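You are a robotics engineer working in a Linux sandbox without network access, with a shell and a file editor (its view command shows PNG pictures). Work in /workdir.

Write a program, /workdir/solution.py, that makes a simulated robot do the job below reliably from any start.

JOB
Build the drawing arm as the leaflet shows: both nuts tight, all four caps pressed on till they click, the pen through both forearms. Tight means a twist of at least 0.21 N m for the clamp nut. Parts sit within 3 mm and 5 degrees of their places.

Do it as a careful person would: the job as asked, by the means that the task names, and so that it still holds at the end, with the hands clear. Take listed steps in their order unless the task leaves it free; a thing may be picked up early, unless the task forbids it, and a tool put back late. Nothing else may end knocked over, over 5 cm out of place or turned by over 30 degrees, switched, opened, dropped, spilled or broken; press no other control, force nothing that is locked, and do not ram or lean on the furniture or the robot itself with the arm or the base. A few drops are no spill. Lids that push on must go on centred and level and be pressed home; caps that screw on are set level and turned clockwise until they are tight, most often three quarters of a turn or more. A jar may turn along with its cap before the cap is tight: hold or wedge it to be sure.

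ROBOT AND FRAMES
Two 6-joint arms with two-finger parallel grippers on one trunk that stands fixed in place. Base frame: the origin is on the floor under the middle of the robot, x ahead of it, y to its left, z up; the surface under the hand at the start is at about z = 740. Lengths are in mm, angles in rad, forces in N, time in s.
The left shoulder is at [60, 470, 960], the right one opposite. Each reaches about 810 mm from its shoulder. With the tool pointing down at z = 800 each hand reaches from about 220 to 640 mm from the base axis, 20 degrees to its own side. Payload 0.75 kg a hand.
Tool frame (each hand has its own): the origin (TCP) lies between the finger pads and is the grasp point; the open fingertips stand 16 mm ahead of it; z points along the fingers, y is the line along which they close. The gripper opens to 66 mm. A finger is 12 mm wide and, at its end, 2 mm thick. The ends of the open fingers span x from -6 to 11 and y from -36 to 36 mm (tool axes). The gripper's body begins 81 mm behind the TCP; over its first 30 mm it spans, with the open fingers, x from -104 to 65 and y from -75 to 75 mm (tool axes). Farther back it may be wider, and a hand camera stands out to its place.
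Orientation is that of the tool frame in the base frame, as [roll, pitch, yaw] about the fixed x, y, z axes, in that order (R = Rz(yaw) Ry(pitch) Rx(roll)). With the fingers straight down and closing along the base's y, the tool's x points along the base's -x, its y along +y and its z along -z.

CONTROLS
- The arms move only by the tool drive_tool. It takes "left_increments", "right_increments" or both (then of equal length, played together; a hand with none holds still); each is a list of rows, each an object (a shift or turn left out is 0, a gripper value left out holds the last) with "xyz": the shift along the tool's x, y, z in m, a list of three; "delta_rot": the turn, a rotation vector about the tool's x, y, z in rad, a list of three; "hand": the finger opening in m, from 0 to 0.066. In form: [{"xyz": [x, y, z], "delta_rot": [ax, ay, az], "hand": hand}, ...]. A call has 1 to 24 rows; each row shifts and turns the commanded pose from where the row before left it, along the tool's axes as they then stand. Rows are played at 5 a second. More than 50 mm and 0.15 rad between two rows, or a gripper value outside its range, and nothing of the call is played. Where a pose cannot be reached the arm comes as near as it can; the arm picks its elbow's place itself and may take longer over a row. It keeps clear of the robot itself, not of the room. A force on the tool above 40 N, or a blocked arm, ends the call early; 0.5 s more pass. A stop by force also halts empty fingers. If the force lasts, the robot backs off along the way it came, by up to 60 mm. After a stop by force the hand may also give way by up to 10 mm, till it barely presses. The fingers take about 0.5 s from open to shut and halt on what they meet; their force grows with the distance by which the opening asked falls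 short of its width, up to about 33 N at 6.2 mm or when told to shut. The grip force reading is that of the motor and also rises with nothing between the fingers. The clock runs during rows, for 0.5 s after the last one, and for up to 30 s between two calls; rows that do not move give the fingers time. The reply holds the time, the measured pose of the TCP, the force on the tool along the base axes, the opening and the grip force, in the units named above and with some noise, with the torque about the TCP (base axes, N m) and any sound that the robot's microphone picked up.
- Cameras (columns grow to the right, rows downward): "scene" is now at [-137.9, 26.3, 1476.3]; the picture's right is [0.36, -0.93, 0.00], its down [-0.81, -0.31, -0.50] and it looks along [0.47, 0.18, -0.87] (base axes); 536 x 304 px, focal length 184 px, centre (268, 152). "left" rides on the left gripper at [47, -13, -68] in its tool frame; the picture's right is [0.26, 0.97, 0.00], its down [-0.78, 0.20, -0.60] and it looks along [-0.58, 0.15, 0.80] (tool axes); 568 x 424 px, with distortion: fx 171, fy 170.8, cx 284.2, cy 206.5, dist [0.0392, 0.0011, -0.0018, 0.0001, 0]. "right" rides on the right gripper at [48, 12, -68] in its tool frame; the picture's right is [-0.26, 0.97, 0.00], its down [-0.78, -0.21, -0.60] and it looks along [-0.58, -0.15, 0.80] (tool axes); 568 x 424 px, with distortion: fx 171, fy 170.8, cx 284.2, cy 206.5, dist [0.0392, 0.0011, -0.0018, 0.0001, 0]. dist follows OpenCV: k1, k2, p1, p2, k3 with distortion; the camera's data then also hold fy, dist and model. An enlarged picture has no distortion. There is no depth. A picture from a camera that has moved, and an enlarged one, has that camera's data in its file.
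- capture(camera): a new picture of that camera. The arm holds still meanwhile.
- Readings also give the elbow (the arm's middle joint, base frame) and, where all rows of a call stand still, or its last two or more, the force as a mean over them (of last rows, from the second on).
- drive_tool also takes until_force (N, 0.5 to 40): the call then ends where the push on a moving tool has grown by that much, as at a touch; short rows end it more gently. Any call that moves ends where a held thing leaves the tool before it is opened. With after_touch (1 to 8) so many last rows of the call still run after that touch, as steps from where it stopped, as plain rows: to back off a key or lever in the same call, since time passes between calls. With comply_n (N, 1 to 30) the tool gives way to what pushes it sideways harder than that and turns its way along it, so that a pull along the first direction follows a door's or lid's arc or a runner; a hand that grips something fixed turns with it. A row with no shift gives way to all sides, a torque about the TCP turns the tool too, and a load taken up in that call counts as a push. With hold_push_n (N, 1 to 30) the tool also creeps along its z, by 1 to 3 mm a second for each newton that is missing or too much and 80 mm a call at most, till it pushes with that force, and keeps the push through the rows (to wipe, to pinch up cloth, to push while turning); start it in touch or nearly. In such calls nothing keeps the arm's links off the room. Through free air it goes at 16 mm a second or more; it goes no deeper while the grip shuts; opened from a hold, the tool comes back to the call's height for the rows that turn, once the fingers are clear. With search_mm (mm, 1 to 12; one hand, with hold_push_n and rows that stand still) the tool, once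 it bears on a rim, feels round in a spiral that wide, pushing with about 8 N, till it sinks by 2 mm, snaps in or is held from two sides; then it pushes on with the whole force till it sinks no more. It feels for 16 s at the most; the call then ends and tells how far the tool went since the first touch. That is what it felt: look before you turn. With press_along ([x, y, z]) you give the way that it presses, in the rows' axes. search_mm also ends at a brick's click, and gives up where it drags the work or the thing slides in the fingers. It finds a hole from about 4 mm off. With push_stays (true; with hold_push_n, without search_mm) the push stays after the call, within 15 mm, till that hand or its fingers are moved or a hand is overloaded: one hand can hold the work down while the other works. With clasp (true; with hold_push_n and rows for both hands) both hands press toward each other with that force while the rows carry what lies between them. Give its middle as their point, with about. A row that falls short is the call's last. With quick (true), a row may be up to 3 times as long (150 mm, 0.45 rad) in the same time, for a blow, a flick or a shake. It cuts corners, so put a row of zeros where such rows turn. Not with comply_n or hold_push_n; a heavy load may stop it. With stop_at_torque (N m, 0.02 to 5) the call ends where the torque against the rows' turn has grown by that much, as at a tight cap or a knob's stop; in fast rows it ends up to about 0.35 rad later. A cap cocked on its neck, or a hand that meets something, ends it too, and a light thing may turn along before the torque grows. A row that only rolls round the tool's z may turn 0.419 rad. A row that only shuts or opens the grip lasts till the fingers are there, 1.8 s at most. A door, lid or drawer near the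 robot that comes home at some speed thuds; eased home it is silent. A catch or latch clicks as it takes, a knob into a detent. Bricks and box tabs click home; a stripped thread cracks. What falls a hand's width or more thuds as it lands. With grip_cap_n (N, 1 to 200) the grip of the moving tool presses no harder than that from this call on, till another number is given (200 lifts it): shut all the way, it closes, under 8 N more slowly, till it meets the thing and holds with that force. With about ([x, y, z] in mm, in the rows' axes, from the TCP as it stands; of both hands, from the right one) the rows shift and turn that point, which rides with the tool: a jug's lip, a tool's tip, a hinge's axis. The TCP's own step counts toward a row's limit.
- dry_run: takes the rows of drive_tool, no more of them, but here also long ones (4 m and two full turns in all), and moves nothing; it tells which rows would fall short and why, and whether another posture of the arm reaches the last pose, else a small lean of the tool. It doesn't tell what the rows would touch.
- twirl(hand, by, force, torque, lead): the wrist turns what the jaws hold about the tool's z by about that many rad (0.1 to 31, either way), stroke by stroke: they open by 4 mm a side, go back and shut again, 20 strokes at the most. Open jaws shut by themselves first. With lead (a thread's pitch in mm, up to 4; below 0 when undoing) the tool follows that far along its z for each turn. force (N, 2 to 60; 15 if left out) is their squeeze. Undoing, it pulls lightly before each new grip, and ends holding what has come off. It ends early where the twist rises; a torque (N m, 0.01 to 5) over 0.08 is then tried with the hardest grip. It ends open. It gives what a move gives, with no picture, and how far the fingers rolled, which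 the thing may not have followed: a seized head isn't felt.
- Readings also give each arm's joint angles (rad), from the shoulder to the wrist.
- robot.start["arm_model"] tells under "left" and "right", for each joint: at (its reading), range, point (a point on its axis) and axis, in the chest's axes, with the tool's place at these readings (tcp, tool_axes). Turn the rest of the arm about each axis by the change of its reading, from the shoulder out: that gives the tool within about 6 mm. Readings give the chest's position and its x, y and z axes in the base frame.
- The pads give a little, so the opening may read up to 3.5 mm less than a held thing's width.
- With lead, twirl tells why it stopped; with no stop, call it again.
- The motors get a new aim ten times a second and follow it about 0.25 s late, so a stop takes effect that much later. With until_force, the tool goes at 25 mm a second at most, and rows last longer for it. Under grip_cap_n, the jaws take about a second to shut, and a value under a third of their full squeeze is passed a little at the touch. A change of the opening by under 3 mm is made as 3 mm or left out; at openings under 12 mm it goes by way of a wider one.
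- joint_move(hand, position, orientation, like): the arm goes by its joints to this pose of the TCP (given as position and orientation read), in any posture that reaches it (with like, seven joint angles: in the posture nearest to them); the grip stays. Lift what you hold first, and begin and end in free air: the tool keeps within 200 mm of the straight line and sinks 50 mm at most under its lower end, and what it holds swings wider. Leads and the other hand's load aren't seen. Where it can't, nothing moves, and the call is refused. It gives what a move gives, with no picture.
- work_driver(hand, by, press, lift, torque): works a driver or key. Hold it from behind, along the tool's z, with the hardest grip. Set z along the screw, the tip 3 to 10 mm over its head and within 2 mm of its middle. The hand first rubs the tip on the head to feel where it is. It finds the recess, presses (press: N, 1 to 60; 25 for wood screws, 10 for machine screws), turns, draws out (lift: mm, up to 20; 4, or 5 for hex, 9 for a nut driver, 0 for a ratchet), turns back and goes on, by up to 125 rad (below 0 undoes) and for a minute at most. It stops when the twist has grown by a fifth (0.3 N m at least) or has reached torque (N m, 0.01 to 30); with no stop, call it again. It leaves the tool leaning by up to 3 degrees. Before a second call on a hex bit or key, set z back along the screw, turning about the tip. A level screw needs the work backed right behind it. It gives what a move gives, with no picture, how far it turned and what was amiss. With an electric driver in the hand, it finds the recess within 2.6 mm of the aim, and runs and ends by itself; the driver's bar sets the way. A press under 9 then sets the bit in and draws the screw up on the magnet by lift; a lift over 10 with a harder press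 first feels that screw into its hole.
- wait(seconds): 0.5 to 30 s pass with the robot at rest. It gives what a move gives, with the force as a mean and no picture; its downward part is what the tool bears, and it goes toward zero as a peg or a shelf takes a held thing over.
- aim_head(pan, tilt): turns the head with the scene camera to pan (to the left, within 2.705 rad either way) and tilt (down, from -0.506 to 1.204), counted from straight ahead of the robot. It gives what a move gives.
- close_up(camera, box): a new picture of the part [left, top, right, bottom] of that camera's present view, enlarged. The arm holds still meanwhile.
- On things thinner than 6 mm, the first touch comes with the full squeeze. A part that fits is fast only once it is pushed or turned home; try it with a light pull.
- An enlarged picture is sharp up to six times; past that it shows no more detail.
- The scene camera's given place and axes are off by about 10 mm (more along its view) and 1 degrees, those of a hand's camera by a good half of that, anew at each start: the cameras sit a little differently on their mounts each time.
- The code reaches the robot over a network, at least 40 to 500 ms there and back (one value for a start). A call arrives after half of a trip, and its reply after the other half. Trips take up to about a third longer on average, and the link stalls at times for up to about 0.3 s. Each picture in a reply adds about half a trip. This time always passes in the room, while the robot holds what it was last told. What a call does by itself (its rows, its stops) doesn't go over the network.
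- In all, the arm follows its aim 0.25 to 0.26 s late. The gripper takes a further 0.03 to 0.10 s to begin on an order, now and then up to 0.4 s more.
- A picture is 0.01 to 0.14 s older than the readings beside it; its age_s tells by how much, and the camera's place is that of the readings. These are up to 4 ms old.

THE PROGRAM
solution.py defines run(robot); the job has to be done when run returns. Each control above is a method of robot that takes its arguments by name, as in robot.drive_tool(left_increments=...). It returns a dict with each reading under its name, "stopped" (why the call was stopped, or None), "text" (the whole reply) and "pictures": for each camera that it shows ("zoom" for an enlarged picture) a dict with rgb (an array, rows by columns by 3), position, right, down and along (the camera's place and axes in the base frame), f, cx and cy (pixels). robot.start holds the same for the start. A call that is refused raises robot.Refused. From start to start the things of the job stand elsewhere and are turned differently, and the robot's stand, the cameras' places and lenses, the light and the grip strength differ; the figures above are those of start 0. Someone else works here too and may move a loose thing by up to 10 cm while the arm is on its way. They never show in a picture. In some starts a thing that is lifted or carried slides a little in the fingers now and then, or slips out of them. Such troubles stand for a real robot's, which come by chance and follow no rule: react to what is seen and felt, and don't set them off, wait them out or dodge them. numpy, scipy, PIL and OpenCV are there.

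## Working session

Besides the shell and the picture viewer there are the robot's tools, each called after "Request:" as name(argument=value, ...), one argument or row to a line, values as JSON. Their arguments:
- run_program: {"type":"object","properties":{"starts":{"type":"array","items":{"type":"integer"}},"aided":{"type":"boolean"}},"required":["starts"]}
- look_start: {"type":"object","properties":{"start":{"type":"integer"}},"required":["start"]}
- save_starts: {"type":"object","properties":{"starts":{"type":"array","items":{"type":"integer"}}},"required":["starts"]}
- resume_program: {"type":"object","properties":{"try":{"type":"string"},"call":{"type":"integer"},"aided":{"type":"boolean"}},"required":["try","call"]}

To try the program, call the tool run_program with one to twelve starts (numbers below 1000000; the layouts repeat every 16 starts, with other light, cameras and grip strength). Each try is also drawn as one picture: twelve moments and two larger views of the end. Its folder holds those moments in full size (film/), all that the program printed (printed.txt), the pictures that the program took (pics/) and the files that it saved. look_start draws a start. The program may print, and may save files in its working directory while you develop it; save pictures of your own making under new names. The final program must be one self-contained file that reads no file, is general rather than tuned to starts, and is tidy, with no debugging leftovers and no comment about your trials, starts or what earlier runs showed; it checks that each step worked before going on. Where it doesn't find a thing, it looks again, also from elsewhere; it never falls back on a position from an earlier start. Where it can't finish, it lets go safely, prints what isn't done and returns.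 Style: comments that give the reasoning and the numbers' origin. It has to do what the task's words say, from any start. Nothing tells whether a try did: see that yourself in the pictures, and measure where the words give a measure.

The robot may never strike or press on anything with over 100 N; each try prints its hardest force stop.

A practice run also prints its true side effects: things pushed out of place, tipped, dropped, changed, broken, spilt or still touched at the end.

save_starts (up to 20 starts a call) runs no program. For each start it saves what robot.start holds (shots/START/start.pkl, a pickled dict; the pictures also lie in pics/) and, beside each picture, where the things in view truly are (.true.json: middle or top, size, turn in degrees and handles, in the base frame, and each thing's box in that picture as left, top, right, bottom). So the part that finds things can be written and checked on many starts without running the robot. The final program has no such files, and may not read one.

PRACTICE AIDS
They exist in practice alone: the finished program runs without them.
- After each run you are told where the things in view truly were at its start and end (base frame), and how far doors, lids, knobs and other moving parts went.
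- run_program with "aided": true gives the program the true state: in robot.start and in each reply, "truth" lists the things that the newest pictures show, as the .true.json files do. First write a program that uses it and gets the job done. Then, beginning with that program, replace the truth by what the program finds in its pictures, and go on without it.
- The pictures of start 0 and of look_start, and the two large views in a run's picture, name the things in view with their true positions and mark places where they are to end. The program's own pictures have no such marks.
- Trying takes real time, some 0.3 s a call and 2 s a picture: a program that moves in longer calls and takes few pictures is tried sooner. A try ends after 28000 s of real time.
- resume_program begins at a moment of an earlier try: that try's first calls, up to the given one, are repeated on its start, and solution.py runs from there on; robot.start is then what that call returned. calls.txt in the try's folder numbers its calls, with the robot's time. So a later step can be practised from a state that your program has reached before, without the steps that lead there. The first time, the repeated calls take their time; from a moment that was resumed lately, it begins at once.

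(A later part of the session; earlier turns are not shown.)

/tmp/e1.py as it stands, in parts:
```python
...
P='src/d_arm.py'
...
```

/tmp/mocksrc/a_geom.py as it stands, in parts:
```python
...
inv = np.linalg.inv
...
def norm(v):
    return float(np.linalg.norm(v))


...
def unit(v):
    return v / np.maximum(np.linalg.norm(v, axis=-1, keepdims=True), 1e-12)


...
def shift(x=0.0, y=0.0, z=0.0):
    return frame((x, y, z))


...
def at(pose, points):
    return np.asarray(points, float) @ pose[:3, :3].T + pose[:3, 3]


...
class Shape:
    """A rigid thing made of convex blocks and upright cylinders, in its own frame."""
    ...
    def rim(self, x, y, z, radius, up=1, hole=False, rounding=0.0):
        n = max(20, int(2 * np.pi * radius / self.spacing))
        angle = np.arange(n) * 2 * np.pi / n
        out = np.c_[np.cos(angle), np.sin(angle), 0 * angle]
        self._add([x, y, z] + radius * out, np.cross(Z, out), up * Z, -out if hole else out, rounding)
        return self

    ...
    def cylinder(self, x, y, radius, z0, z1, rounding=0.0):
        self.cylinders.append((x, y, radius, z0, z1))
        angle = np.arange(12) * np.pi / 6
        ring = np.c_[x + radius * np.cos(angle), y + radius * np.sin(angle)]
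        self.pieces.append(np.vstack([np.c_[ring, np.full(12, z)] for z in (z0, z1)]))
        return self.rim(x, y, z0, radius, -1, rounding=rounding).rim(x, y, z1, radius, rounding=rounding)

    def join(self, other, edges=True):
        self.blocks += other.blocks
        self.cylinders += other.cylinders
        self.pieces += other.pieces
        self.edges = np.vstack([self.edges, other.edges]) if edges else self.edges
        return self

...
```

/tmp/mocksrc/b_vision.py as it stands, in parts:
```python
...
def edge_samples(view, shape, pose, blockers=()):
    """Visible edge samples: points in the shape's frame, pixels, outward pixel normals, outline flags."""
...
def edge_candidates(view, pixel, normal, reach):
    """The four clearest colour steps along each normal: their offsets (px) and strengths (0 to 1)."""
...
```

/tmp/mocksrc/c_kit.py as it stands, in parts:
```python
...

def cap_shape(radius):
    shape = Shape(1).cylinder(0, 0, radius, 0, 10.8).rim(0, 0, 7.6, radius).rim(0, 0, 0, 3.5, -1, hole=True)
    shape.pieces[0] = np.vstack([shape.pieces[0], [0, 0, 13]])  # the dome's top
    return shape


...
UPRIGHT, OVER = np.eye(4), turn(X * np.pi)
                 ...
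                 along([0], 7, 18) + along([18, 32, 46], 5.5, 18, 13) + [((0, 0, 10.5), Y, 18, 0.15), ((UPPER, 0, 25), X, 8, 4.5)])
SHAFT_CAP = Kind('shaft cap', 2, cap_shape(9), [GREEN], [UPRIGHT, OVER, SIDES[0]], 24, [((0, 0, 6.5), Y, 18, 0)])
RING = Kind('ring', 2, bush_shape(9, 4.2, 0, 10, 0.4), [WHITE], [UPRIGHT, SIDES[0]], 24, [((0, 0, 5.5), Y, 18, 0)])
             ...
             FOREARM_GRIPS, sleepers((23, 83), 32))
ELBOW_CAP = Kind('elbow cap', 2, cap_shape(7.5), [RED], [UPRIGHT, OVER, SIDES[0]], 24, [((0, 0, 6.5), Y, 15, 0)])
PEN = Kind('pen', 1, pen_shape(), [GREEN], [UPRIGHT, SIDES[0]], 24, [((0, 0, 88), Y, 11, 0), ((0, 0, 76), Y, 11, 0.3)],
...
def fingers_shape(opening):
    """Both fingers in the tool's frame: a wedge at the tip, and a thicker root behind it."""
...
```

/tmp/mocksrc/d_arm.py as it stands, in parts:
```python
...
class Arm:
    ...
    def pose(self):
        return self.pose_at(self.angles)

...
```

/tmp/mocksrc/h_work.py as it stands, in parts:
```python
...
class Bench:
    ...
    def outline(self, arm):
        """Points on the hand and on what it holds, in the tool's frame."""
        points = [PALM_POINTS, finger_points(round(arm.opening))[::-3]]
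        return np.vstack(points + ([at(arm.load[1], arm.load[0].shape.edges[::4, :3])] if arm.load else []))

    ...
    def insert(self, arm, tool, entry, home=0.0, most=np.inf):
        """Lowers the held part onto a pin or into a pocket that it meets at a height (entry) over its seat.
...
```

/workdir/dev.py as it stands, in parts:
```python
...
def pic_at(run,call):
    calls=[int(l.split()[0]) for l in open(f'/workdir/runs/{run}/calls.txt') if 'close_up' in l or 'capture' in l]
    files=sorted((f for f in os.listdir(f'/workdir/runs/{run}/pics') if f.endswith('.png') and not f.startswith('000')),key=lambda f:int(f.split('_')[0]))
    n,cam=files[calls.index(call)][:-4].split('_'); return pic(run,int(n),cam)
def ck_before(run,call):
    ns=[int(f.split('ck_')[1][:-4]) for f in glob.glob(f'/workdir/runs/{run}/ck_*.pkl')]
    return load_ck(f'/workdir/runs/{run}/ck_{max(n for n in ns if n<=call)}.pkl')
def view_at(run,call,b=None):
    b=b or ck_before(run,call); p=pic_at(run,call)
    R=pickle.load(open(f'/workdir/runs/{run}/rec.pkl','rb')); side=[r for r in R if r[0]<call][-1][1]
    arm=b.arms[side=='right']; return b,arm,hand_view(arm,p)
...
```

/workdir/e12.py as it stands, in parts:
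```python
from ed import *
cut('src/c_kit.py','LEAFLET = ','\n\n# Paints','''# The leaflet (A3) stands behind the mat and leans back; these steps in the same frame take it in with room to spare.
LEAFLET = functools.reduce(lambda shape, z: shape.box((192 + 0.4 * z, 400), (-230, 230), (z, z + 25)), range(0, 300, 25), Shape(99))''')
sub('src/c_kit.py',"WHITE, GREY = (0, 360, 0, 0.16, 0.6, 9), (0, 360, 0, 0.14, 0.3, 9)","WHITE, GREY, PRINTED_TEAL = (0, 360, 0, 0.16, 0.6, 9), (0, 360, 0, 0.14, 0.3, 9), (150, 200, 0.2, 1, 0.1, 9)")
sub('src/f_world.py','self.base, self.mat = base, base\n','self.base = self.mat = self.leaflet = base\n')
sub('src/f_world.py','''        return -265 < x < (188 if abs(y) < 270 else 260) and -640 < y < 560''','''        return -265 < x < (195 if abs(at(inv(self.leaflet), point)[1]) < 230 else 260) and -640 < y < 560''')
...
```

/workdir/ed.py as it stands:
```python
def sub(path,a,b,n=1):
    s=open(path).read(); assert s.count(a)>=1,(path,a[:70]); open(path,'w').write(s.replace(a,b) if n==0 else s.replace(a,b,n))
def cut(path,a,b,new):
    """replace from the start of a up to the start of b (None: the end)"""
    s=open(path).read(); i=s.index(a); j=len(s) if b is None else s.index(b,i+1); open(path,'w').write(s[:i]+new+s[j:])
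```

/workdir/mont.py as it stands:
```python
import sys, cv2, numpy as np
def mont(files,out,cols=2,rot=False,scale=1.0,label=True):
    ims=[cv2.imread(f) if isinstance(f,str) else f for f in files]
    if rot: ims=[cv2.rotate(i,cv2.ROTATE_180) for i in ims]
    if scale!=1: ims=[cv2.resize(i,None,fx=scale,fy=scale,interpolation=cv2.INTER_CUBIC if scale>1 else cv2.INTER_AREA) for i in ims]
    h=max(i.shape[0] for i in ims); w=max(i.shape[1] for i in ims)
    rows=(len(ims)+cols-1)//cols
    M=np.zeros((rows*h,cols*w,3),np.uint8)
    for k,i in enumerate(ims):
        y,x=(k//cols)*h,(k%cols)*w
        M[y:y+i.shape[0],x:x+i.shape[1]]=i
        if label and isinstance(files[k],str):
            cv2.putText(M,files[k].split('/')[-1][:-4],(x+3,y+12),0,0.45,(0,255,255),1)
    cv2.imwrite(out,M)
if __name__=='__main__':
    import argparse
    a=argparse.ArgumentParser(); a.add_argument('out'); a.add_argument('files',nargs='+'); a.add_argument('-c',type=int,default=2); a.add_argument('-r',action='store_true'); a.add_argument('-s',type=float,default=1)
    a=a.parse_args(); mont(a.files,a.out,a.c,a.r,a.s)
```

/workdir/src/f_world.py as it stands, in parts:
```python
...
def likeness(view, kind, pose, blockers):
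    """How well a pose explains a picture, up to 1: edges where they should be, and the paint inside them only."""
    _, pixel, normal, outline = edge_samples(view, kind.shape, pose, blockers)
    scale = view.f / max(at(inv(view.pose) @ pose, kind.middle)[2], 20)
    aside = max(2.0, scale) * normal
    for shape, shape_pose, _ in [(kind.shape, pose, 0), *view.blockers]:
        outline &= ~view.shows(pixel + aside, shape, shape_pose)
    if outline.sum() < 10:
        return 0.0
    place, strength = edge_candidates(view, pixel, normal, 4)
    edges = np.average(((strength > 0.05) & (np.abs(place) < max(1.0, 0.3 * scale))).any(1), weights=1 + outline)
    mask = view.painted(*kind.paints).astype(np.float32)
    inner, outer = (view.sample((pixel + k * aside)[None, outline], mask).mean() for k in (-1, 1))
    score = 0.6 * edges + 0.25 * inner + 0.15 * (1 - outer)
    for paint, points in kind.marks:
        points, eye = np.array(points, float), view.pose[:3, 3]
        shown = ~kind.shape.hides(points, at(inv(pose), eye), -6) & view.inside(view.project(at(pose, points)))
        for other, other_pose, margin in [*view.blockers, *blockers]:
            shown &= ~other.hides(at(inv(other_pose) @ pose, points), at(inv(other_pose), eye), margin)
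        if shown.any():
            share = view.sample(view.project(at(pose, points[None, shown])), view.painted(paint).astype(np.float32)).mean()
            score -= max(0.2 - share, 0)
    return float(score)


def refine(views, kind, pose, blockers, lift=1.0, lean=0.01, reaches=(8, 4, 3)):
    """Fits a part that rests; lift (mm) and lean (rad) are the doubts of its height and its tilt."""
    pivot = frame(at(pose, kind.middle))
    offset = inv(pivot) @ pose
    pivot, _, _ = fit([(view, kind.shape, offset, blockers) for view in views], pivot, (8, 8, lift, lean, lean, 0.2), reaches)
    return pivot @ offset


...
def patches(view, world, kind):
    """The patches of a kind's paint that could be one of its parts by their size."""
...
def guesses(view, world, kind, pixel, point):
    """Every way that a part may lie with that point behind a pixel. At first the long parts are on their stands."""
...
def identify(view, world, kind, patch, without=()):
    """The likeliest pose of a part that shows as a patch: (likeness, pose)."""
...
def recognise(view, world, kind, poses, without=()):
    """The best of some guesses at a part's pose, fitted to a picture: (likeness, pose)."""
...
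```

View /tmp/m.png

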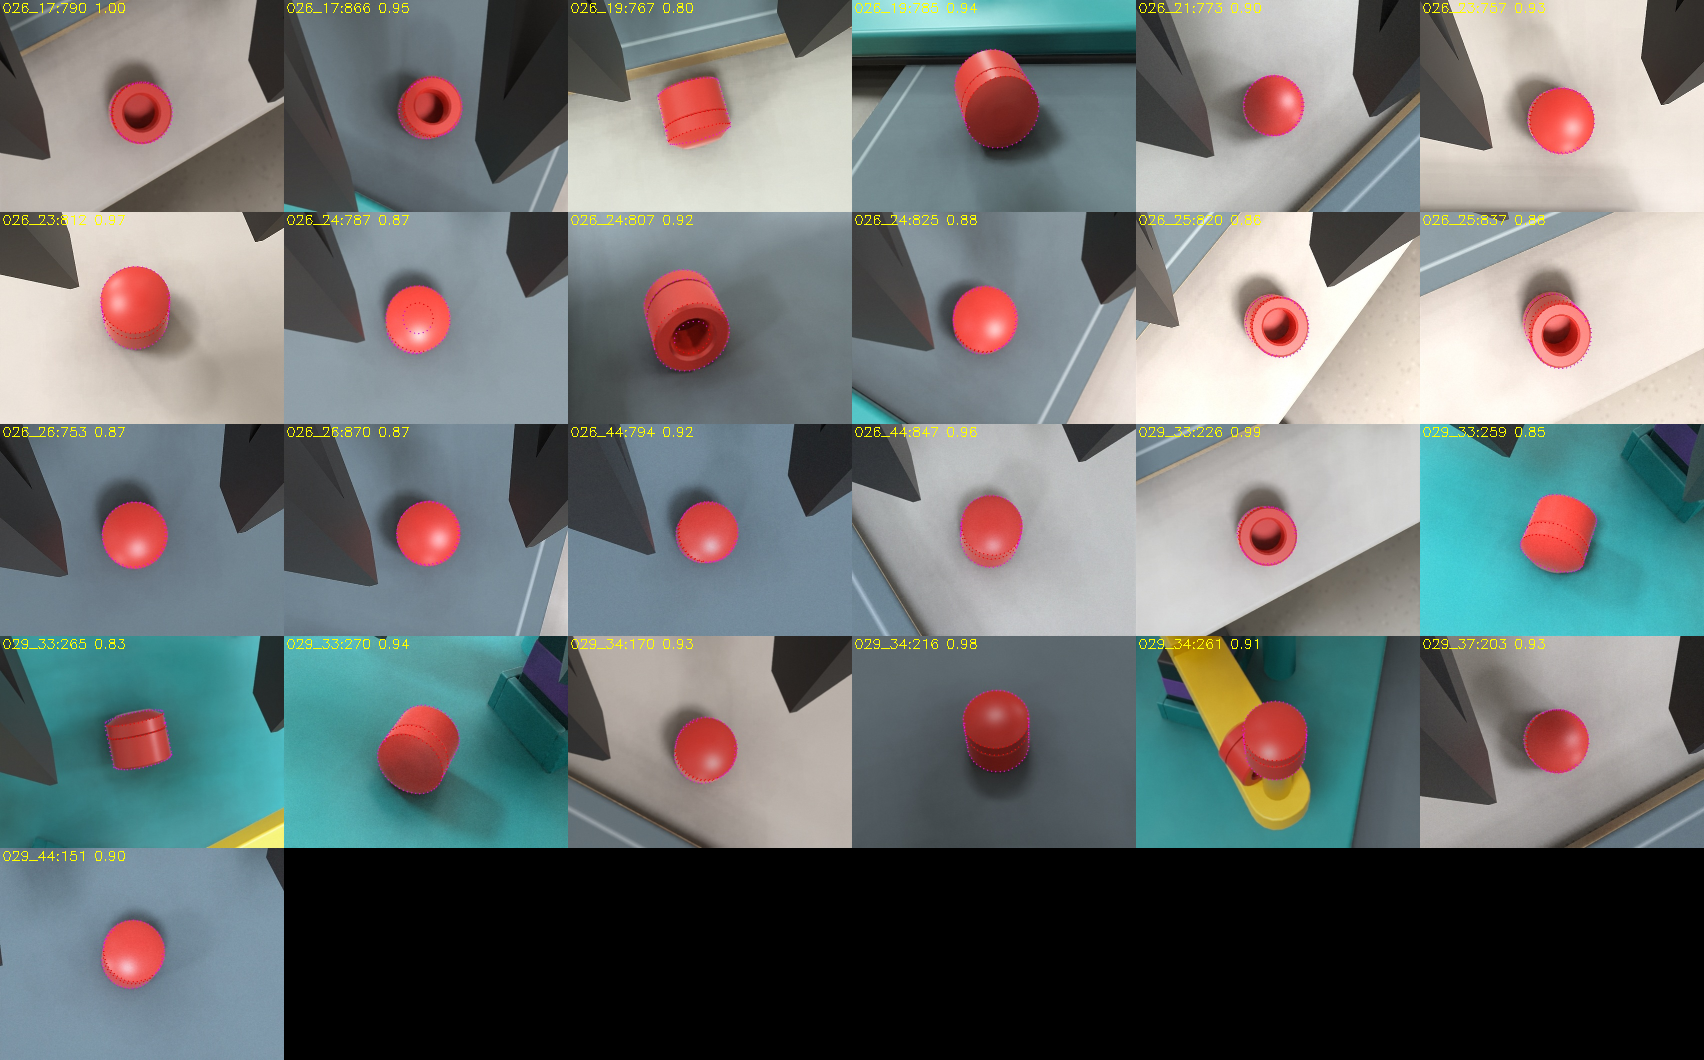

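```bash
cd /workdir && sed -n 105,253p src/a_geom.py
```

```text
    return along + (v - along) * np.cos(angle) + cross(axis, v) * np.sin(angle)


def swing(a, b):
    """The shortest turn that takes direction a to direction b."""
    axis = np.cross(a, b)
    return turn(unit(axis) * np.arctan2(norm(axis), a @ b))


# ----------------------------------------------------------------------------------------------
# Shapes: solids that hide things, and edges that a camera can see.
# ----------------------------------------------------------------------------------------------

class Shape:
    """A rigid thing made of convex blocks and upright cylinders, in its own frame."""

    def __init__(self, spacing=1.5):
        self.spacing = spacing
        self.blocks, self.cylinders = [], []
        # One row a sample: point, tangent, the normals of the two faces that meet there, rounding.
        self.edges = np.zeros((0, 13))
        self.pieces = []  # the corners of each solid

    def corners(self):
        return np.vstack(self.pieces)

    def _add(self, points, *rest):
        n = len(points)
        columns = [np.broadcast_to(c, (n, 3)) for c in rest[:3]] + [np.full((n, 1), rest[3])]
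        self.edges = np.vstack([self.edges, np.hstack([points] + columns)])

    def line(self, a, b, face1, face2, rounding=0.0):
        a, b = np.asarray(a, float), np.asarray(b, float)
        n = max(2, int(round(norm(b - a) / self.spacing)))
        steps = (np.arange(n)[:, None] + 0.5) / n
        self._add(a + steps * (b - a), unit(b - a), face1, face2, rounding)
        return self

    def rim(self, x, y, z, radius, up=1, hole=False, rounding=0.0):
        n = max(20, int(2 * np.pi * radius / self.spacing))
        angle = np.arange(n) * 2 * np.pi / n
        out = np.c_[np.cos(angle), np.sin(angle), 0 * angle]
        self._add([x, y, z] + radius * out, np.cross(Z, out), up * Z, -out if hole else out, rounding)
        return self

    def box(self, xs, ys, zs, rounding=0.0, pose=np.eye(4), solid=True):
        limits = np.sort(np.array([xs, ys, zs], float), axis=1)
        axes = pose[:3, :3].T
        for k in range(3):
            i, j = (k + 1) % 3, (k + 2) % 3
            for si in (0, 1):
                for sj in (0, 1):
                    ends = np.zeros((2, 3))
                    ends[:, k] = limits[k] + [rounding, -rounding]
                    ends[:, i], ends[:, j] = limits[i, si], limits[j, sj]
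                    self.line(*at(pose, ends), axes[i] * (2 * si - 1), axes[j] * (2 * sj - 1), rounding)
        corners = at(pose, np.array(np.meshgrid(*limits)).reshape(3, -1).T)
        if solid:
            normals = np.vstack([axes, -axes])
            self.blocks.append((normals, (corners @ normals.T).max(0)))
            self.pieces.append(corners)
        return self

    def taper(self, foot, head):
        """A convex solid between two polygons with as many corners each."""
        corners, n = np.vstack([foot, head]).astype(float), len(foot)
        faces = [list(range(n)), list(range(n, 2 * n))] + [[k, (k + 1) % n, n + (k + 1) % n, n + k] for k in range(n)]
        normals = np.array([np.linalg.svd(corners[f] - corners[f].mean(0))[2][2] for f in faces])
        normals *= np.sign(((np.array([corners[f].mean(0) for f in faces]) - corners.mean(0)) * normals).sum(1))[:, None]
        for i, j in itertools.combinations(range(n + 2), 2):
            shared = sorted(set(faces[i]) & set(faces[j]))
            if len(shared) == 2:
                self.line(*corners[shared], normals[i], normals[j])
        self.blocks.append((normals, (corners @ normals.T).max(0)))
        self.pieces.append(corners)
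        return self

    def cylinder(self, x, y, radius, z0, z1, rounding=0.0):
        self.cylinders.append((x, y, radius, z0, z1))
        angle = np.arange(12) * np.pi / 6
        ring = np.c_[x + radius * np.cos(angle), y + radius * np.sin(angle)]
        self.pieces.append(np.vstack([np.c_[ring, np.full(12, z)] for z in (z0, z1)]))
        return self.rim(x, y, z0, radius, -1, rounding=rounding).rim(x, y, z1, radius, rounding=rounding)

    def join(self, other, edges=True):
        self.blocks += other.blocks
        self.cylinders += other.cylinders
        self.pieces += other.pieces
        self.edges = np.vstack([self.edges, other.edges]) if edges else self.edges
        return self

    def holds(self, points, margin):
        """Whether any of the points lies in this shape, grown by the margin."""
        for normals, offsets in self.blocks:
            if (points @ normals.T < offsets + margin).all(1).any():
                return True
        for x, y, radius, z0, z1 in self.cylinders:
            if ((np.hypot(points[:, 0] - x, points[:, 1] - y) < radius + margin)
                    & (points[:, 2] > z0 - margin) & (points[:, 2] < z1 + margin)).any():
                return True
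        return False

    def hides(self, points, eye, margin):
        """Which points this shape, grown by the margin, hides from the eye (all in its frame)."""
        way = eye - points
        hidden = np.zeros(len(points), bool)
        with np.errstate(divide='ignore', invalid='ignore'):
            for normals, offsets in self.blocks:
                rate = way @ normals.T + 1e-12
                t = (offsets + margin - points @ normals.T) / rate
                hidden |= np.where(rate < 0, t, 0).max(1).clip(0) < np.where(rate > 0, t, 1).min(1).clip(None, 1)
            for x, y, radius, z0, z1 in self.cylinders:
                off = points[:, :2] - [x, y]
                a, b = (way[:, :2] ** 2).sum(1) + 1e-12, (off * way[:, :2]).sum(1)
                root = np.sqrt(b * b - a * ((off ** 2).sum(1) - (radius + margin) ** 2))
                ends = np.sort((np.array([z0 - margin, z1 + margin]) - points[:, 2:]) / (way[:, 2:] + 1e-12))
                hidden |= (np.maximum((-b - root) / a, ends[:, 0]).clip(0)
                           < np.minimum((-b + root) / a, ends[:, 1]).clip(None, 1))
        return hidden

    def seen_edges(self, eye):
        """The edge samples that face the eye: points, tangents, and whether each is on the outline."""
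        point, tangent, face1, face2 = np.split(self.edges[:, :12], 4, axis=1)
        rounding = self.edges[:, 12:]
        sight = unit(eye - point)
        front1, front2 = (face1 * sight).sum(1) > 0.03, (face2 * sight).sum(1) > 0.03
        outline = front1 ^ front2
        middle = unit(face1 + face2)
        across = unit(np.cross(tangent, sight))
        flip = np.where((across * middle).sum(1, keepdims=True) < 0, -1, 1)
        # A rounded edge shows where the line of sight grazes it, or else at its middle.
        point = point - rounding * (face1 + face2 - np.where(outline[:, None], across * flip, middle))
        keep = front1 | front2
        points, tangents, outlines = [point[keep]], [(tangent * flip)[keep]], [outline[keep]]
        for x, y, radius, z0, z1 in self.cylinders:
            off = eye[:2] - [x, y]
            n = int((z1 - z0) / self.spacing)
            if norm(off) > radius and n > 1:
                for side in (1, -1):
                    angle = np.arctan2(off[1], off[0]) + side * np.arccos(radius / norm(off))
                    height = z0 + (np.arange(n) + 0.5) / n * (z1 - z0)
                    points.append(np.c_[np.full((n, 2), [x, y] + radius * np.array([np.cos(angle), np.sin(angle)])),
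                                        height])
                    tangents.append(np.tile(side * Z, (n, 1)))
                    outlines.append(np.ones(n, bool))
        point, tangent, outline = np.vstack(points), np.vstack(tangents), np.concatenate(outlines)
        keep = ~self.hides(point, eye, -0.45)
        return point[keep], tangent[keep], outline[keep]
```

```bash
cd /workdir && cat > /tmp/m2.py <<'E'
import sys; sys.path.insert(0,'/workdir')
from dev import *
ims=[]
for run,call in [('026_start17',790),('026_start25',837),('026_start24',807),('026_start19',767),('029_start33',265),('026_start19',785)]:
    p=pic_at(run,call); im=p['rgb'][...,::-1]; h,w=im.shape[:2]
    ims.append(cv2.resize(cv2.rotate(im[h//2-130:h//2+130,w//2-140:w//2+140],cv2.ROTATE_180),None,fx=2,fy=2,interpolation=cv2.INTER_CUBIC))
cv2.imwrite('/tmp/m.png',np.vstack([np.hstack(ims[:3]),np.hstack(ims[3:])]))
E
timeout 100 python3 /tmp/m2.py
```

```text
(no output)
```

View /tmp/m.png

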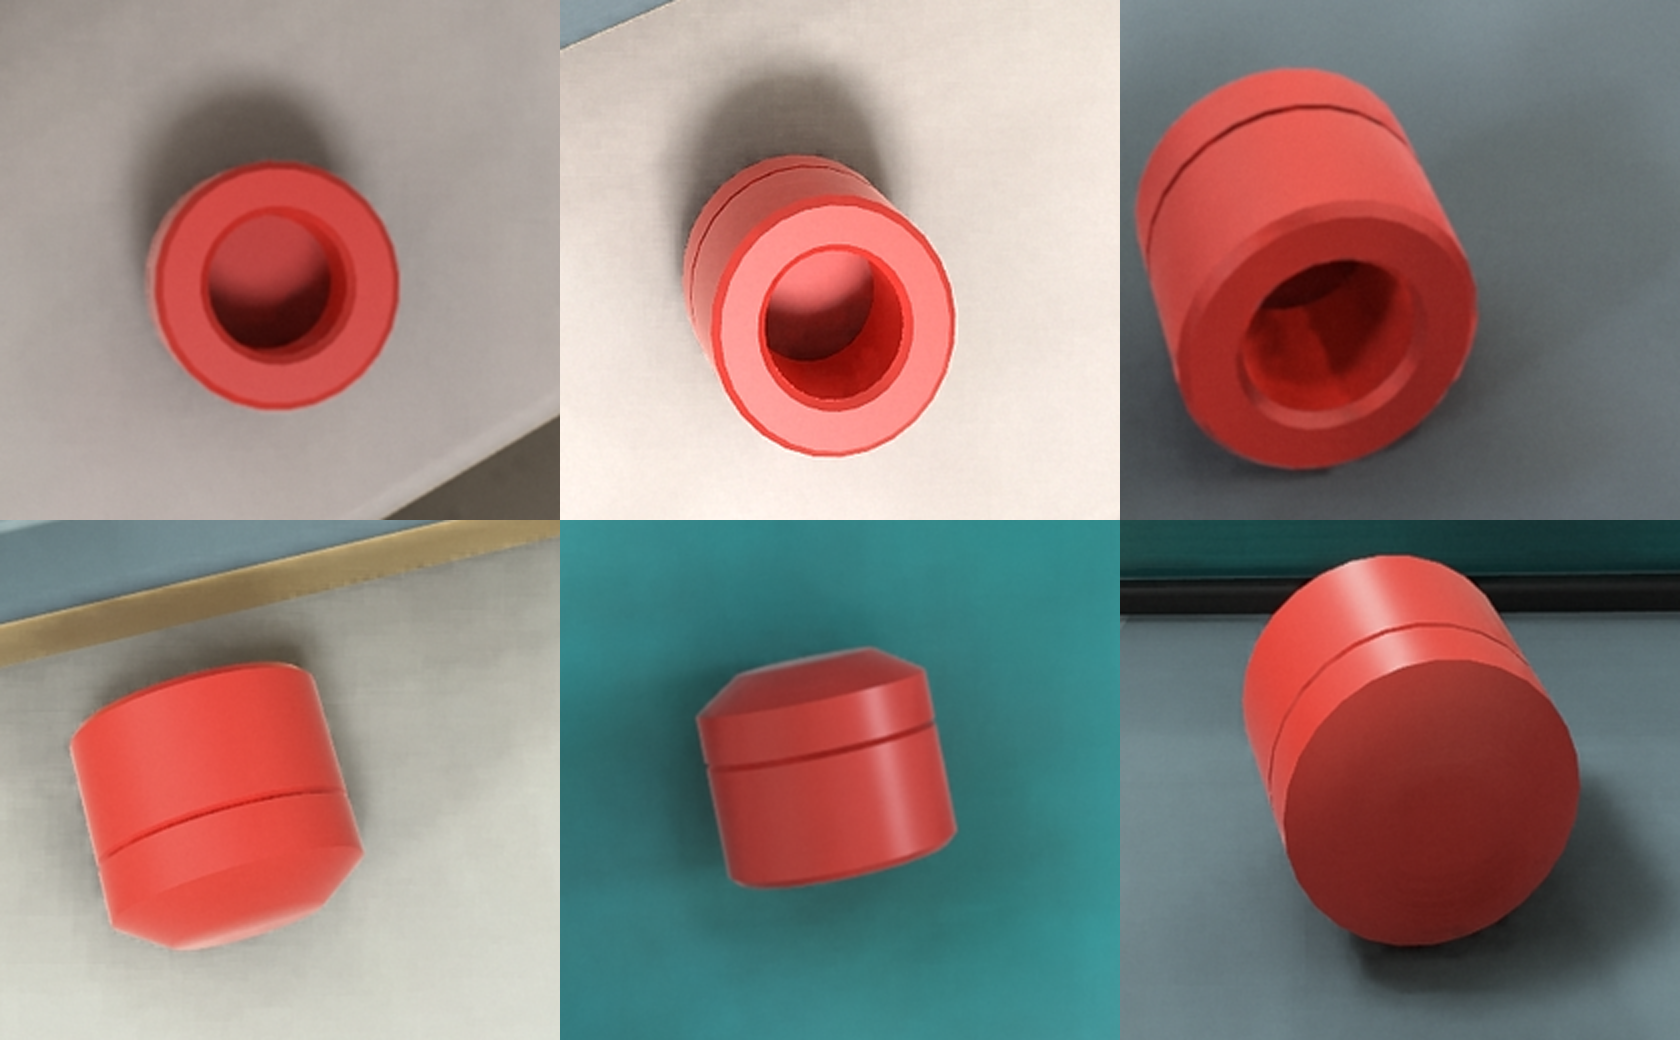

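```bash
cd /workdir && cat > e13.py <<'E'
from ed import *
sub('src/c_kit.py','''def cap_shape(radius):
    shape = Shape(1).cylinder(0, 0, radius, 0, 10.8).rim(0, 0, 7.6, radius).rim(0, 0, 0, 3.5, -1, hole=True)
    shape.pieces[0] = np.vstack([shape.pieces[0], [0, 0, 13]])  # the dome's top
    return shape
''','''def cap_shape(radius, hole):
    shape = Shape(1).cylinder(0, 0, radius, 0, 10.9).rim(0, 0, 7.8, radius).rim(0, 0, 0, hole, -1, hole=True)
    shape.pieces[0] = np.vstack([shape.pieces[0], [0, 0, 13]])  # the dome's top
    shape.tells = [(Shape(1).rim(0, 0, 0, hole, -1, hole=True), True), (Shape(1).rim(0, 0, 12.5, hole, hole=True), False)]
    return shape
''')
sub('src/c_kit.py','cap_shape(9)','cap_shape(9, 3.6)')
sub('src/c_kit.py','cap_shape(7.5)','cap_shape(7.5, 4.7)')
sub('src/a_geom.py','''        self.pieces = []  # the corners of each solid
''','''        self.pieces = []  # the corners of each solid
        self.tells = []  # where two ends have the same outline: (edges, whether they are there), to tell which is which
''')
sub('src/f_world.py','''    for paint, points in kind.marks:
        points, eye = np.array(points, float), view.pose[:3, 3]
''','''    for tell, there in kind.shape.tells:
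        _, pixel, normal, _ = edge_samples(view, tell, pose, [(kind.shape, pose, -0.45), *blockers])
        if len(pixel) > 8:
            place, strength = edge_candidates(view, pixel, normal, int(scale) + 2)
            share = ((strength > 0.15) & (np.abs(place) < 0.5 + 0.7 * scale)).any(1).mean()
            score -= 0.4 * max(0.6 - share if there else share - 0.35, 0)
    for paint, points in kind.marks:
        points, eye = np.array(points, float), view.pose[:3, 3]
''')
E
python3 e13.py; cat > an50.py <<'E'
from dev import *
import re
from multiprocessing import Pool
def job(a):
    run,call,name,old=a
    b=ck_before(run,call); b,arm,v=view_at(run,call,b); w=b.world
    kind=ELBOW_CAP if name=='elbow' else SHAFT_CAP
    v.blockers=[(fingers_shape(40),v.tool,0.)]
    ps=sorted(patches(v,w,kind),key=lambda p:norm(p.pixel-v.size/2))
    if not ps: return f'{run} {call} no patch'
    own=[p for p in w.parts if p.kind is kind]
    out=[]
    for up in (1,-1,0):
        g=[p for p in guesses(v,w,kind,*ps[0][:2]) if abs(p[2,2]-up)<0.3]
        out.append(recognise(v,w,kind,g,own))
    s,p=identify(v,w,kind,ps[0],own)
    # end for end
    f=p@shift(z=11)@OVER; f=refine([v],kind,f,(),2,0.02)
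    return f'{run} {call} {name} old {old} up/over/side '+' '.join(f'{o[0]:.2f}' for o in out)+f' best {s:.2f} z {p[2,2]:.2f} flipped {likeness(v,kind,f,()):.2f}'
J=[]
for log in sorted(glob.glob('runs/02[69]_*/log.txt')):
    for l in open(log):
        m=re.match(r'(\d+) inspect (elbow|shaft) cap (\S+)',l)
        if m and m[2] in sys.argv[1]: J.append((log.split('/')[1],int(m[1]),m[2],m[3]))
with Pool(2) as P:
    for r in P.imap(job,J): print(r,flush=True)
E
timeout 400 python3 an50.py elbow
```

```text
026_start17 790 elbow old 1.00 up/over/side 0.74 0.95 0.57 best 0.95 z -1.00 flipped 0.71
026_start17 866 elbow old 0.95 up/over/side 0.69 0.92 0.53 best 0.92 z -1.00 flipped 0.69
026_start19 767 elbow old 0.80 up/over/side 0.67 0.41 0.73 best 0.73 z 0.00 flipped 0.59
026_start19 785 elbow old 0.94 up/over/side 0.72 0.43 0.94 best 0.94 z 0.00 flipped 0.61
026_start21 773 elbow old 0.90 up/over/side 0.90 0.67 0.53 best 0.90 z 1.00 flipped 0.68
026_start23 757 elbow old 0.93 up/over/side 0.92 0.66 0.56 best 0.92 z 1.00 flipped 0.70
026_start23 812 elbow old 0.97 up/over/side 0.97 0.59 0.57 best 0.97 z 1.00 flipped 0.63
026_start24 787 elbow old 0.87 up/over/side 0.85 0.65 0.52 best 0.85 z 1.00 flipped 0.68
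026_start24 807 elbow old 0.92 up/over/side 0.73 0.74 0.87 best 0.87 z 0.00 flipped 0.82
026_start24 825 elbow old 0.88 up/over/side 0.87 0.68 0.55 best 0.87 z 1.00 flipped 0.73
026_start25 820 elbow old 0.86 up/over/side 0.58 0.84 0.56 best 0.84 z -1.00 flipped 0.55
026_start25 837 elbow old 0.88 up/over/side 0.61 0.88 0.57 best 0.88 z -1.00 flipped 0.63
026_start26 753 elbow old 0.87 up/over/side 0.86 0.66 0.52 best 0.86 z 1.00 flipped 0.70
026_start26 870 elbow old 0.87 up/over/side 0.87 0.67 0.53 best 0.87 z 1.00 flipped 0.71
026_start44 794 elbow old 0.92 up/over/side 0.91 0.68 0.58 best 0.91 z 1.00 flipped 0.73
026_start44 847 elbow old 0.96 up/over/side 0.95 0.57 0.57 best 0.95 z 1.00 flipped 0.61
029_start33 226 elbow old 0.99 up/over/side 0.73 0.94 0.59 best 0.94 z -1.00 flipped 0.73
029_start33 259 elbow old 0.85 up/over/side 0.69 0.41 0.82 best 0.83 z 0.04 flipped 0.67
029_start33 265 elbow old 0.83 up/over/side 0.59 0.56 0.58 best 0.59 z 1.00 flipped 0.61
029_start33 270 elbow old 0.94 up/over/side 0.78 0.45 0.94 best 0.94 z 0.02 flipped 0.63
029_start34 170 elbow old 0.93 up/over/side 0.93 0.64 0.57 best 0.93 z 1.00 flipped 0.69
029_start34 216 elbow old 0.98 up/over/side 0.98 0.57 0.71 best 0.98 z 1.00 flipped 0.61
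029_start34 261 elbow old 0.91 up/over/side 0.00 0.34 0.59 best 0.86 z 1.00 flipped 0.56
029_start37 203 elbow old 0.93 up/over/side 0.92 0.69 0.61 best 0.92 z 1.00 flipped 0.72
029_start44 151 elbow old 0.90 up/over/side 0.90 0.55 0.50 best 0.90 z 1.00 flipped 0.59
```

```bash
cd /workdir && cat > e13.py <<'E'
from ed import *
sub('src/c_kit.py','''    shape.tells = [(Shape(1).rim(0, 0, 0, hole, -1, hole=True), True), (Shape(1).rim(0, 0, 12.5, hole, hole=True), False)]
''','''    shape.mouths = [Shape(1).rim(0, 0, 0, hole, -1), Shape(1).rim(0, 0, 10.9, hole)]
''')
sub('src/a_geom.py','''        self.tells = []  # where two ends have the same outline: (edges, whether they are there), to tell which is which
''','''        self.mouths = []  # a blind hole's rim at the lower end, and where it would be if the thing were upside down
''')
cut('src/f_world.py','''    for tell, there in kind.shape.tells:''','''    for paint, points in kind.marks:
        points, eye = np.array(points, float), view.pose[:3, 3]''','''    # A cap's two ends have the same outline. The hole must show at the one, and the dome be smooth at the other.
    facing = unit(at(inv(pose), view.pose[:3, 3]))[2]
    if kind.shape.mouths and abs(facing) > 0.45:
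        _, pixel, normal, _ = edge_samples(view, kind.shape.mouths[int(facing > 0)], pose, blockers)
        if len(pixel) > 8:
            place, strength = edge_candidates(view, pixel, normal, int(scale) + 2)
            share = ((strength > 0.15) & (np.abs(place) < 0.5 + 0.7 * scale)).any(1).mean()
            score -= 0.4 * max(share - 0.35 if facing > 0 else 0.6 - share, 0)
''')
E
python3 e13.py; sed -n 100,128p src/f_world.py; timeout 400 python3 an50.py elbow,shaft | awk '{print $1,$2,$3,$5,"|",$7,$8,$9,"|",$11,$13,$15}'
```

```text
        return 0.0
    place, strength = edge_candidates(view, pixel, normal, 4)
    edges = np.average(((strength > 0.05) & (np.abs(place) < max(1.0, 0.3 * scale))).any(1), weights=1 + outline)
    mask = view.painted(*kind.paints).astype(np.float32)
    inner, outer = (view.sample((pixel + k * aside)[None, outline], mask).mean() for k in (-1, 1))
    score = 0.6 * edges + 0.25 * inner + 0.15 * (1 - outer)
    # A cap's two ends have the same outline. The hole must show at the one, and the dome be smooth at the other.
    facing = unit(at(inv(pose), view.pose[:3, 3]))[2]
    if kind.shape.mouths and abs(facing) > 0.45:
        _, pixel, normal, _ = edge_samples(view, kind.shape.mouths[int(facing > 0)], pose, blockers)
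        if len(pixel) > 8:
            place, strength = edge_candidates(view, pixel, normal, int(scale) + 2)
            share = ((strength > 0.15) & (np.abs(place) < 0.5 + 0.7 * scale)).any(1).mean()
            score -= 0.4 * max(share - 0.35 if facing > 0 else 0.6 - share, 0)
    for paint, points in kind.marks:
        points, eye = np.array(points, float), view.pose[:3, 3]
        shown = ~kind.shape.hides(points, at(inv(pose), eye), -6) & view.inside(view.project(at(pose, points)))
        for other, other_pose, margin in [*view.blockers, *blockers]:
            shown &= ~other.hides(at(inv(other_pose) @ pose, points), at(inv(other_pose), eye), margin)
        if shown.any():
            share = view.sample(view.project(at(pose, points[None, shown])), view.painted(paint).astype(np.float32)).mean()
            score -= max(0.2 - share, 0)
    return float(score)


def refine(views, kind, pose, blockers, lift=1.0, lean=0.01, reaches=(8, 4, 3)):
    """Fits a part that rests; lift (mm) and lean (rad) are the doubts of its height and its tilt."""
    pivot = frame(at(pose, kind.middle))
    offset = inv(pivot) @ pose
026_start16 548 shaft 0.94 | 0.94 0.60 0.52 | 0.94 1.00 0.62
026_start16 578 shaft 0.87 | 0.87 0.65 0.43 | 0.87 1.00 0.69
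026_start16 598 shaft 0.92 | 0.76 0.45 0.93 | 0.93 0.02 0.69
026_start17 65 no  |    |   
026_start17 66 shaft 0.92 | 0.91 0.58 0.54 | 0.91 1.00 0.63
026_start17 68 shaft 0.94 | 0.94 0.57 0.57 | 0.94 1.00 0.61
026_start17 487 shaft 0.92 | 0.93 0.65 0.48 | 0.93 1.00 0.66
026_start17 517 shaft 0.94 | 0.94 0.58 0.53 | 0.94 1.00 0.63
026_start17 645 shaft 0.93 | 0.63 0.54 0.74 | 0.91 1.00 0.60
026_start17 684 shaft 0.90 | 0.00 0.63 0.82 | 0.81 0.95 0.50
026_start17 790 elbow 1.00 | 0.74 0.95 0.65 | 0.95 -1.00 0.71
026_start17 852 shaft 0.88 | 0.67 0.60 0.68 | 0.89 1.00 0.58
026_start17 866 elbow 0.95 | 0.69 0.92 0.58 | 0.92 -1.00 0.69
026_start17 927 shaft 0.93 | 0.77 0.69 0.74 | 0.90 1.00 0.58
026_start17 963 shaft 0.85 | 0.00 -0.04 0.57 | 0.84 0.95 0.53
026_start19 60 shaft 0.93 | 0.93 0.66 0.51 | 0.93 1.00 0.68
026_start19 554 shaft 0.92 | 0.91 0.63 0.58 | 0.91 1.00 0.62
026_start19 583 shaft 0.87 | 0.85 0.61 0.45 | 0.91 0.98 0.63
026_start19 603 shaft 0.89 | 0.55 0.54 0.90 | 0.90 0.03 0.85
026_start19 620 shaft 0.87 | 0.85 0.61 0.44 | 0.85 1.00 0.65
026_start19 767 elbow 0.80 | 0.67 0.41 0.81 | 0.82 0.08 0.77
026_start19 785 elbow 0.94 | 0.72 0.43 0.94 | 0.94 0.00 0.61
026_start19 903 shaft 0.80 | 0.39 0.49 0.71 | 0.72 0.04 0.71
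026_start20 61 shaft 0.96 | 0.95 0.61 0.58 | 0.95 1.00 0.63
026_start20 732 shaft 0.92 | 0.91 0.65 0.44 | 0.91 1.00 0.66
026_start20 764 shaft 0.93 | 0.94 0.64 0.54 | 0.94 0.99 0.68
026_start21 67 shaft 0.97 | 0.97 0.58 0.57 | 0.97 1.00 0.61
026_start21 596 shaft 0.92 | 0.92 0.61 0.44 | 0.92 1.00 0.63
026_start21 624 shaft 0.88 | 0.89 0.62 0.50 | 0.89 1.00 0.66
026_start21 773 elbow 0.90 | 0.90 0.67 0.54 | 0.90 1.00 0.68
026_start21 881 no  |    |   
026_start21 882 shaft 0.61 | 0.41 0.53 0.61 | 0.63 -0.02 0.66
026_start23 61 shaft 0.95 | 0.96 0.59 0.52 | 0.96 1.00 0.61
026_start23 513 shaft 0.93 | 0.93 0.59 0.48 | 0.93 1.00 0.61
026_start23 544 shaft 0.92 | 0.93 0.64 0.42 | 0.93 1.00 0.68
026_start23 634 shaft 0.87 | 0.00 -0.04 -0.04 | 0.83 0.95 0.59
026_start23 663 shaft 0.90 | 0.00 -0.04 -0.04 | 0.82 0.95 0.50
026_start23 757 elbow 0.93 | 0.92 0.66 0.56 | 0.92 1.00 0.70
026_start23 797 shaft 0.89 | 0.00 -0.04 -0.04 | 0.83 0.95 0.55
026_start23 812 elbow 0.97 | 0.97 0.59 0.61 | 0.97 1.00 0.63
026_start23 905 shaft 0.90 | 0.00 -0.04 -0.04 | 0.91 0.99 0.60
026_start23 924 shaft 0.93 | 0.00 -0.04 0.52 | 0.90 0.99 0.56
026_start23 940 shaft 0.97 | 0.97 0.60 0.56 | 0.97 1.00 0.62
026_start23 958 shaft 0.98 | 0.98 0.58 0.56 | 0.98 1.00 0.61
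026_start23 976 shaft 0.97 | 0.97 0.58 0.57 | 0.97 1.00 0.62
026_start24 67 shaft 0.95 | 0.93 0.64 0.57 | 0.93 1.00 0.65
026_start24 625 shaft 0.93 | 0.92 0.65 0.47 | 0.92 1.00 0.69
026_start24 652 shaft 0.89 | 0.89 0.62 0.53 | 0.89 1.00 0.67
026_start24 787 elbow 0.87 | 0.85 0.65 0.52 | 0.85 1.00 0.68
026_start24 807 elbow 0.92 | 0.73 0.74 0.87 | 0.87 0.00 0.68
026_start24 825 elbow 0.88 | 0.87 0.68 0.55 | 0.87 1.00 0.73
026_start24 937 shaft 0.91 | 0.87 -0.04 0.51 | 0.87 0.97 0.86
026_start24 962 shaft 0.92 | 0.83 -0.04 0.77 | 0.90 0.97 0.61
026_start25 643 shaft 0.93 | 0.92 0.66 0.50 | 0.92 1.00 0.73
026_start25 672 shaft 0.88 | 0.87 0.62 0.47 | 0.87 1.00 0.66
026_start25 820 elbow 0.86 | 0.58 0.84 0.56 | 0.84 -1.00 0.55
026_start25 837 elbow 0.88 | 0.61 0.88 0.59 | 0.88 -1.00 0.59
026_start25 890 shaft 0.84 | 0.00 -0.04 -0.04 | 0.86 0.96 0.63
026_start25 911 shaft 0.87 | 0.00 -0.04 0.83 | 0.85 0.96 0.53
026_start26 68 shaft 0.97 | 0.98 0.58 0.71 | 0.98 1.00 0.62
026_start26 569 shaft 0.96 | 0.93 0.57 0.50 | 0.93 0.99 0.67
026_start26 601 shaft 0.92 | 0.92 0.62 0.42 | 0.92 1.00 0.66
026_start26 753 elbow 0.87 | 0.86 0.66 0.52 | 0.86 1.00 0.70
026_start26 855 shaft 0.77 | 0.65 0.51 0.52 | 0.76 0.96 0.50
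026_start26 870 elbow 0.87 | 0.87 0.67 0.53 | 0.87 1.00 0.71
026_start29 60 shaft 0.92 | 0.92 0.64 0.52 | 0.92 1.00 0.68
026_start29 86 shaft 0.93 | 0.93 0.64 0.46 | 0.93 1.00 0.65
026_start44 65 shaft 0.96 | 0.95 0.58 0.57 | 0.95 1.00 0.62
026_start44 604 shaft 0.92 | 0.91 0.61 0.58 | 0.91 1.00 0.62
026_start44 631 no  |    |   
026_start44 632 shaft 0.93 | 0.94 0.60 0.59 | 0.94 1.00 0.64
026_start44 637 shaft 0.98 | 0.98 0.59 0.70 | 0.98 1.00 0.63
026_start44 794 elbow 0.92 | 0.91 0.68 0.58 | 0.91 1.00 0.73
026_start44 833 shaft 0.92 | 0.00 -0.04 -0.04 | 0.91 0.97 0.60
026_start44 847 elbow 0.96 | 0.95 0.57 0.57 | 0.95 1.00 0.61
026_start44 876 shaft 0.91 | 0.00 -0.04 -0.04 | 0.83 0.95 0.53
029_start33 196 shaft 0.89 | 0.89 0.61 0.44 | 0.89 1.00 0.64
029_start33 226 elbow 0.99 | 0.73 0.94 0.63 | 0.94 -1.00 0.73
029_start33 259 elbow 0.85 | 0.69 0.41 0.83 | 0.86 0.04 0.67
029_start33 265 elbow 0.83 | 0.59 0.56 0.82 | 0.82 0.13 0.78
029_start33 270 elbow 0.94 | 0.78 0.45 0.94 | 0.94 0.02 0.63
029_start34 142 shaft 0.90 | 0.91 0.64 0.53 | 0.91 1.00 0.68
029_start34 170 elbow 0.93 | 0.93 0.64 0.57 | 0.93 1.00 0.69
029_start34 216 elbow 0.98 | 0.98 0.57 0.71 | 0.98 1.00 0.61
029_start34 261 elbow 0.91 | 0.00 0.34 0.59 | 0.86 1.00 0.56
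029_start37 145 shaft 0.86 | 0.86 0.61 0.43 | 0.86 1.00 0.65
029_start37 203 elbow 0.93 | 0.92 0.69 0.61 | 0.92 1.00 0.72
029_start44 119 shaft 0.92 | 0.90 0.62 0.48 | 0.90 1.00 0.66
029_start44 151 elbow 0.90 | 0.90 0.55 0.50 | 0.90 1.00 0.59
```

```bash
cd /workdir && for s in 19 21 23 24 26 44; do echo == $s; awk '/TASK/{p=0} /TASK fit the (left|right) elbow cap/{p=1} p' runs/026_start$s/log.txt | grep -E "load|sunk|rubbed|HEARD|press 1" | sed -E 's/load elbow cap/LOAD/; s/sunk \[(\S+) (\S+) (\S+)\] lag (\S+) push (\S+)/\3(l\4 p\5)/; s/^[0-9]+ //; s/press 1 .*/PRESS/; s/LOAD (\S+) \[\S+ \S+ \S+ \S+ (\S+) .*/\nL\1 t\2/' | tr '\n' ' ' | sed 's/ L0/\nL0/g' | cut -c1-260; echo; done
```

```text
== 19

L0.92 t2.3 
L0.94 t-0.0 9.7(l0.00 p-0.09) 7.0(l1.53 p1.05) 4.0(l0.00 p1.00) 0.9(l0.00 p1.64) 0.4(l1.88 p3.05) HEARD pop PRESS 
L0.88 t9.2 10.4(l0.00 p-0.47) 6.2(l0.00 p-0.87) 3.3(l1.13 p0.07) 1.3(l3.15 p0.39) 1.1(l5.71 p2.29) PRESS 
L0.96 t0.0 13.2(l1.08 p1.11) 9.5(l0.00 p1.30) 7.1(l1.32 p2.10) 4.7(l0.00 p1.61) 2.8(l1.51 p2.99) 1.9(l2.63 p4.28) rubbed [0.3 2.0 0.2] 4.02 0.6(l2.11 p3.93) PRESS 
L0.92 t0.0 12.4(l0.00 p0.10) 6.2(l0.00 p-0.54) 5.0(l2.79 p0.81) 3.7(l5.50 p4.36) rubbed [-0.3 1.6 2.2] 5.44 2.0(l1.58 p3.09) 0.5(l0.00 p2.64) PRESS HEARD pop 11.9(l0.00 p-3.09) 8.4(l0.00 p-2.23) 3.8(l0.00 p-2.58) -0.5(l0.00 p-3.12) 

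== 21

L0.89 t0.0 15.2(l0.00 p0.65) 10.3(l0.00 p0.44) 6.4(l0.00 p1.28) 0.7(l0.00 p-1.18) 0.2(l1.73 p1.26) PRESS HEARD pop 
L0.93 t0.0 9.3(l0.00 p-2.24) 6.0(l0.00 p-1.28) 4.4(l2.39 p0.49) 1.3(l0.00 p-0.22) 0.3(l1.79 p2.30) PRESS 
L0.93 t0.0 10.5(l0.00 p-0.85) 6.1(l0.00 p1.12) 3.4(l1.12 p0.77) 0.3(l0.00 p0.49) PRESS 
L0.87 t-0.0 10.8(l0.00 p0.35) 6.3(l0.00 p0.48) 3.1(l0.00 p2.17) 1.6(l1.28 p1.90) -0.2(l2.58 p1.70) PRESS HEARD thud 

== 23

L0.90 t0.0 13.4(l2.11 p0.18) 9.6(l0.00 p1.18) 5.3(l0.00 p0.70) 1.7(l0.00 p1.22) 0.3(l1.76 p2.56) HEARD pop PRESS HEARD snap 
L0.98 t-0.1 11.6(l1.31 p0.21) 5.1(l0.00 p-0.47) 0.7(l0.00 p0.29) -0.3(l1.25 p0.24) PRESS HEARD pop 
L0.94 t0.0 10.4(l0.00 p-0.59) 6.9(l1.37 p0.39) 4.1(l2.56 p1.39) rubbed [0.3 -0.6 0.1] 0.05 PRESS 
L0.94 t2.6 10.5(l0.00 p-2.69) 6.1(l0.00 p-0.49) 3.9(l1.80 p-0.92) 1.6(l3.50 p2.31) PRESS 
L0.92 t-21.3 11.5(l0.00 p-4.04) 7.5(l0.00 p-3.25) 3.8(l0.00 p-3.38) -0.6(l0.00 p-3.06) 

== 24

L0.86 t0.0 HEARD pop 
L0.93 t-0.0 
L0.95 t0.0 11.2(l0.00 p0.47) 5.7(l0.00 p-0.19) 1.7(l0.00 p0.33) 0.7(l2.17 p0.92) PRESS HEARD pop 
L0.88 t-0.0 11.1(l0.00 p0.51) 6.8(l1.28 p2.07) 5.7(l3.13 p1.88) rubbed [-1.6 -0.7 -0.9] 2.49 PRESS 
L0.91 t0.0 11.8(l0.00 p-0.92) 6.9(l1.35 p-0.86) 4.4(l2.87 p-0.51) 0.4(l0.00 p-0.22) PRESS 
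L0.91 t0.0 13.6(l1.30 p-0.26) 7.7(l0.00 p-0.37) 5.2(l1.52 p1.09) 2.0(l0.00 p1.29) -1.1(l0.00 p1.56) PRESS 14.6(l0.00 p-0.54) 10.6(l0.00 p-0.24) 7.0(l0.00 p-0.40) 3.1(l0.00 p-1.72) -0.6(l0.00 p-0.96) 

== 26

L0.89 t0.0 10.8(l0.00 p0.44) 4.5(l0.00 p0.35) 2.1(l1.62 p0.10) 1.3(l4.38 p2.22) HEARD pop PRESS 
L0.91 t6.9 13.6(l0.00 p0.78) 8.3(l0.00 p-1.49) 7.5(l3.27 p1.36) rubbed [-1.1 0.2 4.1] -0.25 4.6(l3.95 p2.02) rubbed [-0.2 1.5 2.7] 4.08 3.0(l3.59 p2.52) rubbed [-0.2 2.2 -2.3] 5.00 PRESS 
L0.93 t-0.0 12.6(l0.00 p-0.55) 9.1(l0.00 p0.11) 6.4(l1.33 p-0.49) 4.0(l2.85 p1.90) rubbed [-1.0 0.7 2.3] 2.98 2.6(l3.79 p0.24) 2.0(l7.22 p4.25) rubbed [-0.0 2.3 0.2] 3.34 PRESS 12.3(l0.00 p-3.14) 8.6(l0.00 p-3.53) 4.6(l0.00 p-2.67) 1.1(l0.00 p-1.82) -1.4(l0.00
L0.90 t0.0 9.7(l0.00 p0.48) 3.7(l0.00 p-1.41) 1.7(l2.04 p0.27) 1.3(l4.80 p0.95) 0.7(l6.98 p1.67) HEARD pop PRESS 
L0.94 t0.0 10.8(l0.00 p-0.94) 6.7(l1.18 p1.23) 4.5(l2.80 p2.48) rubbed [-2.1 0.5 -2.1] 0.81 PRESS 
L0.94 t0.0 8.9(l0.00 p-1.43) 7.0(l2.11 p-1.66) 5.4(l4.45 p0.57) 0.7(l0.00 p-1.17) PRESS 
L0.93 t0.0 10.6(l0.00 p0.39) 6.3(l0.00 p0.72) 3.1(l0.00 p1.52) 1.6(l1.99 p2.06) 1.2(l4.48 p3.33) PRESS 

== 44

L0.95 t0.0 10.2(l0.00 p-0.62) 6.6(l1.06 p0.75) 2.8(l0.00 p0.72) 0.9(l2.05 p2.68) 0.2(l3.72 p4.07) HEARD pop PRESS HEARD snap 
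L0.99 t-0.0 10.8(l1.60 p-0.62) 5.7(l0.00 p1.38) 2.1(l0.00 p-0.04) 0.3(l1.79 p1.66) HEARD pop PRESS HEARD snap 
```

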